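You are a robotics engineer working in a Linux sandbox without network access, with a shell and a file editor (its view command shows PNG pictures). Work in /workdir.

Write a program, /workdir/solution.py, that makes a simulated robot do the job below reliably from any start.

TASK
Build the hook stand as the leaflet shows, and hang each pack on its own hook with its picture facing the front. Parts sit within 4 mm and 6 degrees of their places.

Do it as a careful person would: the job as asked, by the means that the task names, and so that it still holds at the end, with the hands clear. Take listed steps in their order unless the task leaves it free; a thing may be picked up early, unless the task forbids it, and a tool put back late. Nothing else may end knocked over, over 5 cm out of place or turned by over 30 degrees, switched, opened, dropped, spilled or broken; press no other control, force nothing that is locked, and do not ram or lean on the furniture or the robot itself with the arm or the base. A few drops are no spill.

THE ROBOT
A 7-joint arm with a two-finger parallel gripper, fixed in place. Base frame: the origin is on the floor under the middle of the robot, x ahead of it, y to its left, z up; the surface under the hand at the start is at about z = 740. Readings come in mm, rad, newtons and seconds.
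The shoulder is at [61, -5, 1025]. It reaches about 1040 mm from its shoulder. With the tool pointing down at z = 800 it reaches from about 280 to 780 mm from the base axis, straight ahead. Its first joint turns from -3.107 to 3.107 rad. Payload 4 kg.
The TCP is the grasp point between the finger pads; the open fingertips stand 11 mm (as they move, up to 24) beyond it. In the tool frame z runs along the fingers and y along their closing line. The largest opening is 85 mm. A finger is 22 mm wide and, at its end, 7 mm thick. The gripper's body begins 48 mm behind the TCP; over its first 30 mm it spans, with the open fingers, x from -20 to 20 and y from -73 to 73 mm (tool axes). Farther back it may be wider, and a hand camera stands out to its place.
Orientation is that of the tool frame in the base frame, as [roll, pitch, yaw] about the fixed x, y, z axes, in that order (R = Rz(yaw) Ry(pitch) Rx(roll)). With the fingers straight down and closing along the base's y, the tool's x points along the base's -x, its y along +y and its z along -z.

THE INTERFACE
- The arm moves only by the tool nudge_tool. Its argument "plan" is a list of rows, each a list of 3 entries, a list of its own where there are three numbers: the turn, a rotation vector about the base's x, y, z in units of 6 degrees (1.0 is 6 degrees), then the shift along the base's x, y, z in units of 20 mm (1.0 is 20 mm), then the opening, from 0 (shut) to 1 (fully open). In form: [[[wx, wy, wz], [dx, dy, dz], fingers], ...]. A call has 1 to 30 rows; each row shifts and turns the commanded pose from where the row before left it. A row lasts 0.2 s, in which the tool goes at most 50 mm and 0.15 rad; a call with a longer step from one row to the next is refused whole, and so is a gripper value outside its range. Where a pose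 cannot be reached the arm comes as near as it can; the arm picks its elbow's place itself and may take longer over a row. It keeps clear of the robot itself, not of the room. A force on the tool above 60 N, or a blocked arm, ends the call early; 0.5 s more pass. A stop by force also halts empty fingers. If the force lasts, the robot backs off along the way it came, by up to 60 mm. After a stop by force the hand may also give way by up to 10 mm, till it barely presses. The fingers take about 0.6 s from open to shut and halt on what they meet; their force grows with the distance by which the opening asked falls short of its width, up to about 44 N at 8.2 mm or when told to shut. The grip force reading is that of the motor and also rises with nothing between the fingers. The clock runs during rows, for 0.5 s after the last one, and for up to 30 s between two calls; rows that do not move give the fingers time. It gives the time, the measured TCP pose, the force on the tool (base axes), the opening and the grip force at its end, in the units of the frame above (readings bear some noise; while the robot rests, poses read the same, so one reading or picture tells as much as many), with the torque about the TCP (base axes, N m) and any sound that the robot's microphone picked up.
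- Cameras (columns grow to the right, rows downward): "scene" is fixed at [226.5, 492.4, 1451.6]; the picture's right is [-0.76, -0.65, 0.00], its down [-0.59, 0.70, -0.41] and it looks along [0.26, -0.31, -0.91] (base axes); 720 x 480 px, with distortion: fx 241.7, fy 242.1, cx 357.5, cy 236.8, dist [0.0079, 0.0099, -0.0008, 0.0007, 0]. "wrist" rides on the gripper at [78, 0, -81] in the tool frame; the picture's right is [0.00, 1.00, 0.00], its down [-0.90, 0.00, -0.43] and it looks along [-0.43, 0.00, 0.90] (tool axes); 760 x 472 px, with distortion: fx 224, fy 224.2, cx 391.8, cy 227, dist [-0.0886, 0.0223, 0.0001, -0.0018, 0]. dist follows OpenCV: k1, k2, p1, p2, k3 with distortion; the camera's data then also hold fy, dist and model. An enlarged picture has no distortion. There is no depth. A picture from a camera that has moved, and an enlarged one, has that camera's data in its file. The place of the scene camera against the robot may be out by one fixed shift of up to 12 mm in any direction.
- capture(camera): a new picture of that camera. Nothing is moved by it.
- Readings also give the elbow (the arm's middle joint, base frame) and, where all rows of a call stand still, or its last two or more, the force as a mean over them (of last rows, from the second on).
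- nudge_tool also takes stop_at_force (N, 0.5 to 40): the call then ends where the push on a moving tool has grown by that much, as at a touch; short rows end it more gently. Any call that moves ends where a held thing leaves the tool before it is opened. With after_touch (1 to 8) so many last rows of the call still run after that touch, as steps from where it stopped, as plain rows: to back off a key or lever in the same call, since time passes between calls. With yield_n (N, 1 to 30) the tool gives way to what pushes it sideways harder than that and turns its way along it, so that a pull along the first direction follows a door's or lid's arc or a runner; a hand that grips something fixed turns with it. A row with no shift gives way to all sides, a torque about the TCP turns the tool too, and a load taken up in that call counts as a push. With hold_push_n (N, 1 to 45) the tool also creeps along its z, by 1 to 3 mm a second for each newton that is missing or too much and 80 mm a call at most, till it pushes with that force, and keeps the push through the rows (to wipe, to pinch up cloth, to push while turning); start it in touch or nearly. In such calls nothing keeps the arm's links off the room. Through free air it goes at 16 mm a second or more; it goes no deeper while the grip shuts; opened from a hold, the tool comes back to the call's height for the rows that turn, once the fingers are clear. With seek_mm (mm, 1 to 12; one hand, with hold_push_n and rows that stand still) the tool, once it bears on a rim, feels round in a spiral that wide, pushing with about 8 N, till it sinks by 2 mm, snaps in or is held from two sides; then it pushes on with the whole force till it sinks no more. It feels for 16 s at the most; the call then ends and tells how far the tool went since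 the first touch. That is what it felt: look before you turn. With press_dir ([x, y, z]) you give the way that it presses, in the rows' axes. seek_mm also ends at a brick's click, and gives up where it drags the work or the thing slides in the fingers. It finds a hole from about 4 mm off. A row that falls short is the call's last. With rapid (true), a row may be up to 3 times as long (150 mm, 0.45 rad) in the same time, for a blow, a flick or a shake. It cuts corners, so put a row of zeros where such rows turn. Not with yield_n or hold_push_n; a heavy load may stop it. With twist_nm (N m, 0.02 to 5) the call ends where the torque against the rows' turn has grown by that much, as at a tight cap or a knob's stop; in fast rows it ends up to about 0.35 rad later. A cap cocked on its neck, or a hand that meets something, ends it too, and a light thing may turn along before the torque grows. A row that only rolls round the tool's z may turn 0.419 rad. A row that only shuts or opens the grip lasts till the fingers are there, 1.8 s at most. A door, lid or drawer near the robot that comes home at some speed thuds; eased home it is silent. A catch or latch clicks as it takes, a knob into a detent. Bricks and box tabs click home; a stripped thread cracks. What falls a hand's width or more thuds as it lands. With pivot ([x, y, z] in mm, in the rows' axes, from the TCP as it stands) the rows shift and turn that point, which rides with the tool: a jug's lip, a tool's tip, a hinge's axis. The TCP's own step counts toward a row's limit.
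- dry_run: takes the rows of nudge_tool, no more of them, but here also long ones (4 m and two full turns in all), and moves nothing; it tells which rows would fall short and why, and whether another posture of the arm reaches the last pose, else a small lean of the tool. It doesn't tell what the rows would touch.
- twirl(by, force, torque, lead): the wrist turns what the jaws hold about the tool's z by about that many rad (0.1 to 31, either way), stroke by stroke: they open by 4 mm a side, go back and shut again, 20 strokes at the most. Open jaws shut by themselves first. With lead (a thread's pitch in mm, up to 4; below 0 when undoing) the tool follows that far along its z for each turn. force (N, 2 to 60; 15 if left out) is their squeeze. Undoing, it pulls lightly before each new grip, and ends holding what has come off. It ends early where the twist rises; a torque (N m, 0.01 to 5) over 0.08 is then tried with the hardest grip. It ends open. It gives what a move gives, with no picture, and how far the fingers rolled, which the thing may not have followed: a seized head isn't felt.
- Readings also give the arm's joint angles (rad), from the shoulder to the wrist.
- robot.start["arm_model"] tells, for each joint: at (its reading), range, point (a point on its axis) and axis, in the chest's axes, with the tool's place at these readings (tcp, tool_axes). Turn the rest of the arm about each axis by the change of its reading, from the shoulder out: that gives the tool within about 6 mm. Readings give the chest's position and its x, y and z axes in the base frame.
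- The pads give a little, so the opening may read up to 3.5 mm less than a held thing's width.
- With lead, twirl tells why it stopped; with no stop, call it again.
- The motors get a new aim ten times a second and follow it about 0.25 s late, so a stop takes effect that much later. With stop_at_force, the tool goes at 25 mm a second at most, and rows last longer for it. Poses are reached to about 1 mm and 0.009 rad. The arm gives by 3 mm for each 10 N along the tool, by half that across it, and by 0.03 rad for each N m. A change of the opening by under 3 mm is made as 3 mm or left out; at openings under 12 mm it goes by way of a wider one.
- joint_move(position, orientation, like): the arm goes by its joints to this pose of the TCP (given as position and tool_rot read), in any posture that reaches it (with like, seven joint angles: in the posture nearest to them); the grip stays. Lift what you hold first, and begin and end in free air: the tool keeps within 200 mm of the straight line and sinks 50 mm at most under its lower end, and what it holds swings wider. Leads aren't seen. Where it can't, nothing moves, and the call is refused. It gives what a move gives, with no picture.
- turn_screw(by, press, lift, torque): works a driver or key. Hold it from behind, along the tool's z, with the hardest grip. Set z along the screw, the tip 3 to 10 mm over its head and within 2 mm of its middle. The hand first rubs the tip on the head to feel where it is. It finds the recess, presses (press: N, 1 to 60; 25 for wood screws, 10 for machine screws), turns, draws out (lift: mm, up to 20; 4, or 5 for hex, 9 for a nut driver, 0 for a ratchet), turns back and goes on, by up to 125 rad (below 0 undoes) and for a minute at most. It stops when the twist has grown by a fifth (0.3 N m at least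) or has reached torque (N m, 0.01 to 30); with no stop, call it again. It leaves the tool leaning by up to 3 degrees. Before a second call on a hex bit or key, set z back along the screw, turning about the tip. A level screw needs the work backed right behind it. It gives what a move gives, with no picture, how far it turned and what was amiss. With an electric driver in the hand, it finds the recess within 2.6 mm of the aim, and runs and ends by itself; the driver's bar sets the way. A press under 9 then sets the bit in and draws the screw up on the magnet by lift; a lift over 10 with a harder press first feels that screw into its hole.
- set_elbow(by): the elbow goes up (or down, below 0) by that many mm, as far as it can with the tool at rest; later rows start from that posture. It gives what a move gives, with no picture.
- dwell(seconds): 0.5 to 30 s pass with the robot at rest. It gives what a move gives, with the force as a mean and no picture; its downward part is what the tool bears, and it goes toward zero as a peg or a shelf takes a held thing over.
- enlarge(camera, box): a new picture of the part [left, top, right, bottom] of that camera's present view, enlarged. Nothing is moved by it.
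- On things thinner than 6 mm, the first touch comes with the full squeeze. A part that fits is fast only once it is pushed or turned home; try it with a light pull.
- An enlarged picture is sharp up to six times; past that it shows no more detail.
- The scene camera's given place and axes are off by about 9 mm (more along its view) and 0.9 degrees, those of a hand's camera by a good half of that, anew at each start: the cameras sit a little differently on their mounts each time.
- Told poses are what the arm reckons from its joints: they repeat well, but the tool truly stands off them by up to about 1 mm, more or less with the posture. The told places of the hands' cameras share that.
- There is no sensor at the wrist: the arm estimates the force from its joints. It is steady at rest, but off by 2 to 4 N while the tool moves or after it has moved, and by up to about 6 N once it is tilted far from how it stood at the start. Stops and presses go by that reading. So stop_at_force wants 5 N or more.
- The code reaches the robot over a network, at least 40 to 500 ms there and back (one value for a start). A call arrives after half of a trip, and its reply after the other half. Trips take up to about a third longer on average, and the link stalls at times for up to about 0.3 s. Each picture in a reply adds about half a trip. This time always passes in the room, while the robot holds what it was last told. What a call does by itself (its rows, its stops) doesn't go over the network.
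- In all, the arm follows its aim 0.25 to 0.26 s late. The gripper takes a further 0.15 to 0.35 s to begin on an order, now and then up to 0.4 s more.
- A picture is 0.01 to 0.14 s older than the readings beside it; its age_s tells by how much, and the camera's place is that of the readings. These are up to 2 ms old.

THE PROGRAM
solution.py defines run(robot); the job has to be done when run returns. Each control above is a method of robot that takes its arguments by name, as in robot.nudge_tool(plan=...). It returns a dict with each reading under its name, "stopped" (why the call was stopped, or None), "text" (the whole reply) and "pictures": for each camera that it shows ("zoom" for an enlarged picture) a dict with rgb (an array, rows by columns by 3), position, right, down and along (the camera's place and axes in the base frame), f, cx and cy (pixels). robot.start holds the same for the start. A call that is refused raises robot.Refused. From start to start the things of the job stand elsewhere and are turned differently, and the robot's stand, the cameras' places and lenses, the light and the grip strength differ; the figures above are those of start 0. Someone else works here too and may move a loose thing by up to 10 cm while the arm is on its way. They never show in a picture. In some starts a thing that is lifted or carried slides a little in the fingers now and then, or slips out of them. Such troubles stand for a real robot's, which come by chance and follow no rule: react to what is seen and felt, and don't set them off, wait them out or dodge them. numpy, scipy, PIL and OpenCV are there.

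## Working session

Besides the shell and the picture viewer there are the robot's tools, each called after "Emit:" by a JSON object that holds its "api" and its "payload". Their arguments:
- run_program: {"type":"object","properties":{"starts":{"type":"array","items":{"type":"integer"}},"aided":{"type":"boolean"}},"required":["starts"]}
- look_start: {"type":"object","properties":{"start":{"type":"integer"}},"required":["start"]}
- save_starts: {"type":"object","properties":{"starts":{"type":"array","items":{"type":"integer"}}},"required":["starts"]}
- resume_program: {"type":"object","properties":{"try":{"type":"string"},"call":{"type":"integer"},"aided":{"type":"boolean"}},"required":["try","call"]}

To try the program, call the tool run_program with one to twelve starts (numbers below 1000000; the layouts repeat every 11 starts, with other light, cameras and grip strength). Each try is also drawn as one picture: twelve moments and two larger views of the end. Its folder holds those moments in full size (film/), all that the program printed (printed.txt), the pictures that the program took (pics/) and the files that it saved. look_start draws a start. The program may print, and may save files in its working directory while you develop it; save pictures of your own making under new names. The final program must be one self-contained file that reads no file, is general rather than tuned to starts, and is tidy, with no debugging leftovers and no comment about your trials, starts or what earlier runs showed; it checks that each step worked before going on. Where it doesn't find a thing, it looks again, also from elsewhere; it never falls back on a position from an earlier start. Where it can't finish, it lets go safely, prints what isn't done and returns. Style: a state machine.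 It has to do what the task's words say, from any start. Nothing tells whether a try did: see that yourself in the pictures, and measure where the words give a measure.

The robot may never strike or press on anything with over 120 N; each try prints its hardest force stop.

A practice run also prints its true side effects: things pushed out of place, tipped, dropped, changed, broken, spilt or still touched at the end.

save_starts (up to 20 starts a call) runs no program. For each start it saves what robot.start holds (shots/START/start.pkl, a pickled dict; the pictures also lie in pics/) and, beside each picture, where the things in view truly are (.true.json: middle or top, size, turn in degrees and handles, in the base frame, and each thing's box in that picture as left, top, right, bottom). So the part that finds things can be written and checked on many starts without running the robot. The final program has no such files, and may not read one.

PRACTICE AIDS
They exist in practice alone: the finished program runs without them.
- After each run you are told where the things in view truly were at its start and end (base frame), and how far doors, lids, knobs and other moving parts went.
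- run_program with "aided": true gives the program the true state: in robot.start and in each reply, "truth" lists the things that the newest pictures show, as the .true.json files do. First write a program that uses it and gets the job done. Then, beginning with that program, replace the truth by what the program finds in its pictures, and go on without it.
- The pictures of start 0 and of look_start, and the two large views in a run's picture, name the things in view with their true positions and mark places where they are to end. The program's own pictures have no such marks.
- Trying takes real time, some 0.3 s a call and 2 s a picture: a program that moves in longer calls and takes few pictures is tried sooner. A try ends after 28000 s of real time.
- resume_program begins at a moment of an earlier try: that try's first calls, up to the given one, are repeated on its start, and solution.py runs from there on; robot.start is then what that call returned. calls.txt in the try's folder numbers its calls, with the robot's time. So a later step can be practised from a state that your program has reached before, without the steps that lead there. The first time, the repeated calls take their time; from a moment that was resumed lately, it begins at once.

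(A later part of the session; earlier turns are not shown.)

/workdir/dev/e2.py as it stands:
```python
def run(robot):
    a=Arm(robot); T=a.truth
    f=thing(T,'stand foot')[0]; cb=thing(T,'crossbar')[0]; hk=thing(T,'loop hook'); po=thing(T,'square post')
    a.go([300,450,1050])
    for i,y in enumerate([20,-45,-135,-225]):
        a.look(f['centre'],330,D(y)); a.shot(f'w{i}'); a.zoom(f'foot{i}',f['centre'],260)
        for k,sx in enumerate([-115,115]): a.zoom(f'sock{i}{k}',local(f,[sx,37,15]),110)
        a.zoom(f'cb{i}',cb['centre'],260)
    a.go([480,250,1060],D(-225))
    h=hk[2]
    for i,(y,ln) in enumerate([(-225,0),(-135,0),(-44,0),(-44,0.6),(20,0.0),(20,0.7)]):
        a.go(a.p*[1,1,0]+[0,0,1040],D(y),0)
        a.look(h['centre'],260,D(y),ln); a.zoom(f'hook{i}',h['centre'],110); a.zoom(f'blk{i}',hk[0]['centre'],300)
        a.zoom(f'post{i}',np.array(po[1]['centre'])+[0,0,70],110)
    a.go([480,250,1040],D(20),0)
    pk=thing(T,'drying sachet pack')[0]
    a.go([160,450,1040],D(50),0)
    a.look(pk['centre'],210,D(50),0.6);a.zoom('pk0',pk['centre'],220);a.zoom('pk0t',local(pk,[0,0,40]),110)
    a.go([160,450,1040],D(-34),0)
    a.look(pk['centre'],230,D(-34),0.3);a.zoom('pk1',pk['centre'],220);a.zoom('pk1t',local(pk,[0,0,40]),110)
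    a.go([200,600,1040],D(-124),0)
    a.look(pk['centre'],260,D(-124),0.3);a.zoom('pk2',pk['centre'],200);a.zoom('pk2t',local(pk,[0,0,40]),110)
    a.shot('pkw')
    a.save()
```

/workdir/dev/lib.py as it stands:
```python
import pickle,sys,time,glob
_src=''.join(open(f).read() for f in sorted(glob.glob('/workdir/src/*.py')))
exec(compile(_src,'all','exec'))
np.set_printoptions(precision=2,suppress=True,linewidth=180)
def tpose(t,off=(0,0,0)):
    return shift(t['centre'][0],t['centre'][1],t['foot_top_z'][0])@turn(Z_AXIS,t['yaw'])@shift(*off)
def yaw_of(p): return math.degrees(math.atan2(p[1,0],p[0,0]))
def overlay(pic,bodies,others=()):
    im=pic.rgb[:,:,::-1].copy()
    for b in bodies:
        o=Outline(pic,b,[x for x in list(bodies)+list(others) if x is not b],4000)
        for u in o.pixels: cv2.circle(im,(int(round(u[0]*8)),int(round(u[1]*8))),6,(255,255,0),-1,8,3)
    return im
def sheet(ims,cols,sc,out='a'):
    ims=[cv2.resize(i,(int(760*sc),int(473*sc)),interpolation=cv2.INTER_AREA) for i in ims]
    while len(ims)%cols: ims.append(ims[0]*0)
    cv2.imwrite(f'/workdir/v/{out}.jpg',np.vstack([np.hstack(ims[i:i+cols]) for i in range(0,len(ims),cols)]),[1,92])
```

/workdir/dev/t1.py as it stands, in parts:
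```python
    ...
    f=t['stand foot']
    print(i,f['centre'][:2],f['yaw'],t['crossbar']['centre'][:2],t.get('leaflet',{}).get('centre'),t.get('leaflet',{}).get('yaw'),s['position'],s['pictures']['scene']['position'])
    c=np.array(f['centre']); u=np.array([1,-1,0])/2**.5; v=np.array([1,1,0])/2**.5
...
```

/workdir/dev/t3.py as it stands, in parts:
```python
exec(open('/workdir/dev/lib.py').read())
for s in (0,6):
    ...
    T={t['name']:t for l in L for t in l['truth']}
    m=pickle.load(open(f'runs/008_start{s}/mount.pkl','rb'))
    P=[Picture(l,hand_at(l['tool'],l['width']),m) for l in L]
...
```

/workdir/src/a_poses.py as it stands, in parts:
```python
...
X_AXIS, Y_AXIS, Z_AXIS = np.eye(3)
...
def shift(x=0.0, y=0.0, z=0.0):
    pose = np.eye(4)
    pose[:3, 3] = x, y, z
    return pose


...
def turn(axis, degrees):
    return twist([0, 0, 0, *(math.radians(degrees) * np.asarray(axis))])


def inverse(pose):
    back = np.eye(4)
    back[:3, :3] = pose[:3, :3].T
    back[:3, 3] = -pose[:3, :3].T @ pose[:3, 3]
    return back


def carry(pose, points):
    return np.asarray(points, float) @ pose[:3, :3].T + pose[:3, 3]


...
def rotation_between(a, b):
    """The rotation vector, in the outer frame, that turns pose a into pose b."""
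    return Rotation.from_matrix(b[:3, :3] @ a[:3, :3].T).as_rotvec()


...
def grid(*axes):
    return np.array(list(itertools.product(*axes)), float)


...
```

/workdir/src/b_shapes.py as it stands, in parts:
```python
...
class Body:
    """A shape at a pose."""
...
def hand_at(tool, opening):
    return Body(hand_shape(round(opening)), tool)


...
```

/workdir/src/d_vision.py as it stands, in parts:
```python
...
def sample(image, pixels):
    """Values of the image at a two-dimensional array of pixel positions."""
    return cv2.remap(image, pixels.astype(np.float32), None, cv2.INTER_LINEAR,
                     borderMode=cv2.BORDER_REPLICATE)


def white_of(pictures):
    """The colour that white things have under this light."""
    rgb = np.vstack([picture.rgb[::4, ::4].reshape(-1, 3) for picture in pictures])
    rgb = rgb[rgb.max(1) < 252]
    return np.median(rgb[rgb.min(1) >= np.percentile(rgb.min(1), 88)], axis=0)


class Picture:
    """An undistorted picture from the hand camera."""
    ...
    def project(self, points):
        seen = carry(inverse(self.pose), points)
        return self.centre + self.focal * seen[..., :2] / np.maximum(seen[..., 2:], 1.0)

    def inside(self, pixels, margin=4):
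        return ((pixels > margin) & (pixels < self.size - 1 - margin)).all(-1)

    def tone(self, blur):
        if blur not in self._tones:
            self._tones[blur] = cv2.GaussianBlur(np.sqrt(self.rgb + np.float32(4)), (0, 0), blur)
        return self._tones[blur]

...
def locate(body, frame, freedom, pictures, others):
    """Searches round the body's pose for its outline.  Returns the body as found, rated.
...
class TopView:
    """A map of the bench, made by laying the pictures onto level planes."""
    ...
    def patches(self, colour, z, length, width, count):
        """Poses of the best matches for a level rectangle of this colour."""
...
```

```bash
cd /workdir; cat > dev/t4.py <<'E'
exec(open('/workdir/dev/lib.py').read())
K=[('crossbar',BAR,'red',(0,0,22),254,10,(0,),(8,8,0,0,0,4)),
('hook block',BLOCK,'pine',(0,0,15),265,65,(0,180),(15,15,0,0,0,5)),
('leaflet',LEAFLET,'pale',(0,20,5),420,30,(0,180),(25,20,0,0,0,4)),
('bag clip pack',PACK,'blue',(0,0,75),46,22,(0,45,90,135),(20,20,0,0,0,24)),
('jar label pack',PACK,'green',(0,0,75),46,22,(0,45,90,135),(20,20,0,0,0,24)),
('drying sachet pack',PACK,'purple',(0,0,75),46,22,(0,45,90,135),(20,20,0,0,0,24))]
ims=[]
for run,s in [('009',0),('009',6)]+[('008',s) for s in list(range(11))+[24]]:
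    L=pickle.load(open(f'runs/{run}_start{s}/log.pkl','rb'))
    T={t['name']:t for l in L for t in l['truth']}
    m=pickle.load(open(f'runs/008_start{s}/mount.pkl','rb'))
    P=[Picture(l,hand_at(l['tool'],l['width']),m) for l in L[:3]]
    white=white_of(P); tv=TopView(P,white); t0=time.time(); line=f'{s}: '; F=[]
    for name,shape,col,at,l,w,flips,fr in K:
        c=[]
        for k,p in enumerate(tv.patches(col,740+at[2],l,w,4)):
            cc=[]
            for a in flips:
                b=Body(shape,p@turn(Z_AXIS,a)@shift(*-np.array(at)))
                cc.append(locate(b,p,fr,P,[]))
            cc.sort(key=lambda b:-b.rating); cc[0].k=k; cc[0].second=cc[-1].rating
            c.append(cc[0])
        c.sort(key=lambda b:-b.rating)
        tp=tpose(T[name],(0,-96,0) if name=='leaflet' else (0,0,0))
        if not c: line+=f'{name[:4]} NONE | '; continue
        e=c[0]; F.append(e); sym=180 if shape in(PACK,BAR) else 360
        line+=f"{name[:4]} k{e.k} {e.rating:.2f}/{e.second:.2f}/{c[1].rating if len(c)>1 else 0:.2f} {np.linalg.norm(e.pose[:3,3]-tp[:3,3]):.0f}mm {(yaw_of(e.pose)-yaw_of(tp)+sym/2)%sym-sym/2:.0f}d | "
    print(line,round(time.time()-t0,1),flush=True)
    ims.append(overlay(P[1],F))
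sheet(ims[2:],4,0.62)
E
python3 dev/t4.py 2>&1
```

```text
0: cros k0 0.89/0.89/0.40 1mm 0d | hook k2 0.70/0.52/0.40 1mm 0d | leaf k0 0.75/0.38/0.72 3mm -0d | bag  k2 0.81/0.34/0.81 1mm -0d | jar  k2 0.86/0.30/0.85 2mm -2d | dryi k0 0.76/0.40/0.76 2mm 0d |  16.8
6: cros k0 0.86/0.86/0.36 2mm 0d | hook k2 0.75/0.57/0.47 0mm 0d | leaf k3 0.80/0.23/0.77 661mm 176d | bag  k3 0.82/0.36/0.81 2mm 0d | jar  k0 0.77/0.34/0.76 1mm 2d | dryi k0 0.75/0.31/0.59 3mm -2d |  16.4
0: cros k0 0.54/0.54/0.37 57mm -0d | hook k2 0.57/0.56/0.42 1mm 0d | leaf k1 0.92/0.29/0.73 650mm -4d | bag  k2 0.83/0.33/0.81 1mm 0d | jar  k2 0.87/0.30/0.87 3mm 1d | dryi k0 0.84/0.30/0.71 1mm 0d |  13.9
1: cros k0 0.61/0.61/0.37 2mm -1d | hook k1 0.67/0.52/0.37 3mm 0d | leaf k0 0.86/0.37/0.84 6mm 0d | bag  k0 0.75/0.25/0.72 3mm -1d | jar  k0 0.77/0.36/0.63 4mm 1d | dryi k1 0.64/0.19/0.63 5mm 1d |  13.3
2: cros k0 0.96/0.96/0.40 2mm 0d | hook k1 0.82/0.56/0.33 2mm 0d | leaf k0 0.95/0.41/0.85 1mm -0d | bag  k2 0.78/0.34/0.78 1mm -2d | jar  k0 0.81/0.32/0.64 1mm -1d | dryi k0 0.74/0.41/0.61 1mm -1d |  16.2
3: cros k0 0.96/0.96/0.47 1mm -0d | hook k1 0.79/0.59/0.38 0mm -0d | leaf k0 0.97/0.38/0.85 2mm 0d | bag  k3 0.78/0.26/0.78 1mm 1d | jar  k0 0.85/0.30/0.55 1mm 0d | dryi k3 0.86/0.38/0.86 0mm 0d |  15.4
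4: cros k0 0.60/0.60/0.29 3mm -0d | hook k2 0.79/0.47/0.33 1mm -0d | leaf k3 0.71/0.16/0.64 736mm -177d | bag  k0 0.75/0.41/0.58 5mm -1d | jar  k0 0.65/0.30/0.54 3mm -4d | dryi k3 0.73/0.33/0.73 6mm -0d |  16.2
5: cros k0 0.98/0.98/0.40 1mm -0d | hook k2 0.70/0.52/0.28 1mm 0d | leaf k3 0.98/0.41/0.83 642mm 3d | bag  k0 0.95/0.31/0.78 1mm -0d | jar  k2 0.89/0.23/0.89 2mm 1d | dryi k0 0.90/0.30/0.78 1mm -0d |  13.8
6: cros k0 0.90/0.90/0.34 2mm 0d | hook k1 0.87/0.67/0.39 0mm 0d | leaf k0 0.96/0.40/0.82 2mm 0d | bag  k0 0.76/0.24/0.48 2mm 0d | jar  k0 0.82/0.33/0.82 1mm 0d | dryi k0 0.73/0.33/0.59 2mm 0d |  16.3
7: cros k0 0.73/0.73/0.39 1mm 0d | hook k0 0.44/0.43/0.17 288mm -91d | leaf k1 0.82/0.14/0.71 670mm -179d | bag  k1 0.80/0.37/0.80 1mm 0d | jar  k0 0.86/0.36/0.69 1mm 1d | dryi k0 0.83/0.29/0.61 1mm 1d |  13.5
8: cros k0 0.94/0.94/0.32 2mm -0d | hook k2 0.61/0.44/0.32 2mm -0d | leaf k2 0.83/0.10/0.75 721mm -180d | bag  k2 0.79/0.29/0.79 2mm -1d | jar  k1 0.79/0.32/0.71 57mm -77d | dryi k2 0.78/0.35/0.77 1mm 1d |  11.2
9: cros k0 0.91/0.91/0.42 3mm -0d | hook k3 0.83/0.50/0.33 2mm -1d | leaf k2 0.84/0.19/0.75 775mm -178d | bag  k0 0.87/0.33/0.54 2mm 0d | jar  k0 0.90/0.34/0.60 2mm -1d | dryi k0 0.85/0.34/0.59 2mm -0d |  10.6
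10: cros k0 0.91/0.91/0.35 3mm 0d | hook k1 0.84/0.63/0.40 2mm 1d | leaf k0 0.88/0.34/0.82 3mm 0d | bag  k0 0.93/0.29/0.93 2mm -1d | jar  k0 0.80/0.42/0.79 3mm -0d | dryi k0 0.84/0.38/0.58 2mm 0d |  14.6
24: cros k0 0.88/0.88/0.34 1mm -0d | hook k2 0.78/0.63/0.35 2mm -0d | leaf k1 0.86/0.18/0.81 671mm -179d | bag  k3 0.72/0.27/0.70 4mm 0d | jar  k0 0.70/0.32/0.48 4mm -3d | dryi k0 0.66/0.31/0.58 3mm 1d |  15.0
```

```bash
cd /workdir; cat > dev/t5.py <<'E'
exec(open('/workdir/dev/lib.py').read())
ims=[]
for run,s in [('008',s) for s in list(range(11))+[24]]:
    L=pickle.load(open(f'runs/{run}_start{s}/log.pkl','rb'))
    T={t['name']:t for l in L for t in l['truth']}
    m=pickle.load(open(f'runs/008_start{s}/mount.pkl','rb'))
    P=[Picture(l,hand_at(l['tool'],l['width']),m) for l in L[:3]]
    white=white_of(P)
    out=f'{s} '
    for p in P[:2]:
        hsv=cv2.cvtColor(np.maximum((p.tone(1)**2-4)/np.float32(white),0),cv2.COLOR_RGB2HSV)
        B=tpose(T['hook block'])
        def st(pts):
            px=p.project(carry(B,pts)); px=px[p.inside(px)]
            v=sample(hsv,px[None])[0]
            return np.percentile(v,[20,50,80],axis=0).T.round(2).tolist()
        a=st(grid(range(-30,130,4),range(-28,5,4),[8.5])); b=st(grid(range(-120,130,4),[-50,-45,45,50],[0]))
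        out+=f'H{a[0][1]:.0f}/{b[0][1]:.0f} S{a[1][1]:.2f}/{b[1][1]:.2f} V{a[2][0]:.2f},{a[2][1]:.2f}/{b[2][1]:.2f},{b[2][2]:.2f} med{np.median(hsv[...,2][(hsv[...,0]<42)&(hsv[...,0]>12)&(hsv[...,1]>.18)]):.2f} | '
    print(out)
E
python3 dev/t5.py 2>&1
```

```text
0 H36/26 S0.29/0.36 V0.65,0.76/0.55,0.59 med0.61 | H35/26 S0.27/0.26 V0.63,0.72/0.57,0.62 med0.54 | 
1 H37/27 S0.31/0.38 V0.64,0.74/0.54,0.58 med0.61 | H37/28 S0.30/0.33 V0.72,0.86/0.64,0.72 med0.67 | 
2 H37/28 S0.28/0.36 V0.72,0.81/0.55,0.60 med0.59 | H37/32 S0.28/0.32 V0.75,0.83/0.69,1.02 med0.61 | 
3 H35/23 S0.27/0.33 V0.62,0.71/0.47,0.54 med0.54 | H35/27 S0.27/0.32 V0.66,0.76/0.61,0.93 med0.58 | 
4 H37/29 S0.25/0.34 V0.74,0.82/0.55,0.61 med0.62 | H37/28 S0.24/0.28 V0.64,0.74/0.55,0.60 med0.59 | 
5 H37/26 S0.29/0.38 V0.67,0.78/0.53,0.58 med0.58 | H37/26 S0.31/0.33 V0.64,0.76/0.56,0.61 med0.55 | 
6 H33/26 S0.23/0.28 V0.74,0.85/0.66,0.69 med0.70 | H33/27 S0.22/0.22 V0.76,0.88/0.73,1.00 med0.66 | 
7 H36/29 S0.29/0.37 V0.73,0.83/0.68,0.73 med0.71 | H35/28 S0.27/0.28 V0.69,0.80/0.68,0.75 med0.60 | 
8 H34/28 S0.29/0.39 V0.75,0.84/0.55,0.63 med0.61 | H34/28 S0.29/0.34 V0.70,0.79/0.55,0.62 med0.59 | 
9 H35/27 S0.28/0.39 V0.78,0.87/0.59,0.65 med0.64 | H35/27 S0.30/0.36 V0.66,0.76/0.55,0.60 med0.57 | 
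10 H35/25 S0.29/0.34 V0.64,0.72/0.55,0.59 med0.58 | H35/27 S0.29/0.30 V0.67,0.77/0.62,0.71 med0.57 | 
24 H38/29 S0.28/0.36 V0.68,0.76/0.57,0.62 med0.61 | H38/31 S0.28/0.31 V0.68,0.76/0.64,0.98 med0.57 | 
```

```bash
cd /workdir; cat > dev/t6.py <<'E'
exec(open('/workdir/dev/lib.py').read())
L=pickle.load(open('runs/004_start7/log.pkl','rb'))
m=pickle.load(open('runs/008_start7/mount.pkl','rb'))
def pic(k,m):
    l=L[k]; T=np.eye(4); T[:3,:3]=l['R']; T[:3,3]=l['p']
    return Picture(l,hand_at(T,l['w']),m)
tr=[t for k in L for t in (L[k]['truth'] or [])]
B=Body(BLOCK,tpose([t for t in tr if t['name']=='hook block'][0]))
ims=[]
for k in ('hook1','hook4','hook5','hook3'):
    p=pic(k,m)
    b=locate(B,shift(*B.middle),(4,4,0,0,0,1.5),[p],[])
    h=Body(HOOK,b.pose@shift(103.5,17.5,48))
    h=locate(h,h.pose,(4,2,2,2,1,2),[p],[b])
    d=inverse(b.pose)@h.pose
    print(k,b.rating,h.rating,d[:3,3],np.degrees(rotation_between(np.eye(4),d)))
    c=p.project(carry(h.pose,[0,0,-14])).astype(int)
    for im in (p.rgb[:,:,::-1],overlay(p,[h],[b])):
        im=cv2.getRectSubPix(np.ascontiguousarray(im),(240,240),(float(c[0]),float(c[1])))
        ims.append(cv2.resize(im,(480,480),interpolation=cv2.INTER_CUBIC))
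im=cv2.imread('runs/005_start0/st_w.png')[5:85,160:260]
im2=cv2.imread('runs/005_start0/hook0_z.png')[110:330,300:520]
cv2.imwrite('v/a.jpg',np.vstack([np.hstack(ims[0::2]),np.hstack(ims[1::2]),np.hstack([cv2.resize(im,(600,480),interpolation=cv2.INTER_CUBIC),cv2.resize(im2,(480,480),interpolation=cv2.INTER_CUBIC),np.zeros((480,840,3),np.uint8)])]))
E
python3 dev/t6.py 2>&1
```

```text
hook1 0.8631944066594509 0.7891122242230321 [102.81  16.89  48.59] [ 1.74 -0.22  0.32]
hook4 0.709392406683988 0.7818160751735451 [104.14  17.42  46.84] [ 1.52 -0.26 -0.7 ]
hook5 0.8102905674464328 0.9265760449036397 [104.7   16.81  48.3 ] [ 1.57 -0.03 -0.62]
hook3 0.7433290220877162 0.9393890031983887 [103.49  16.77  48.  ] [ 1.94  0.07 -0.18]
```

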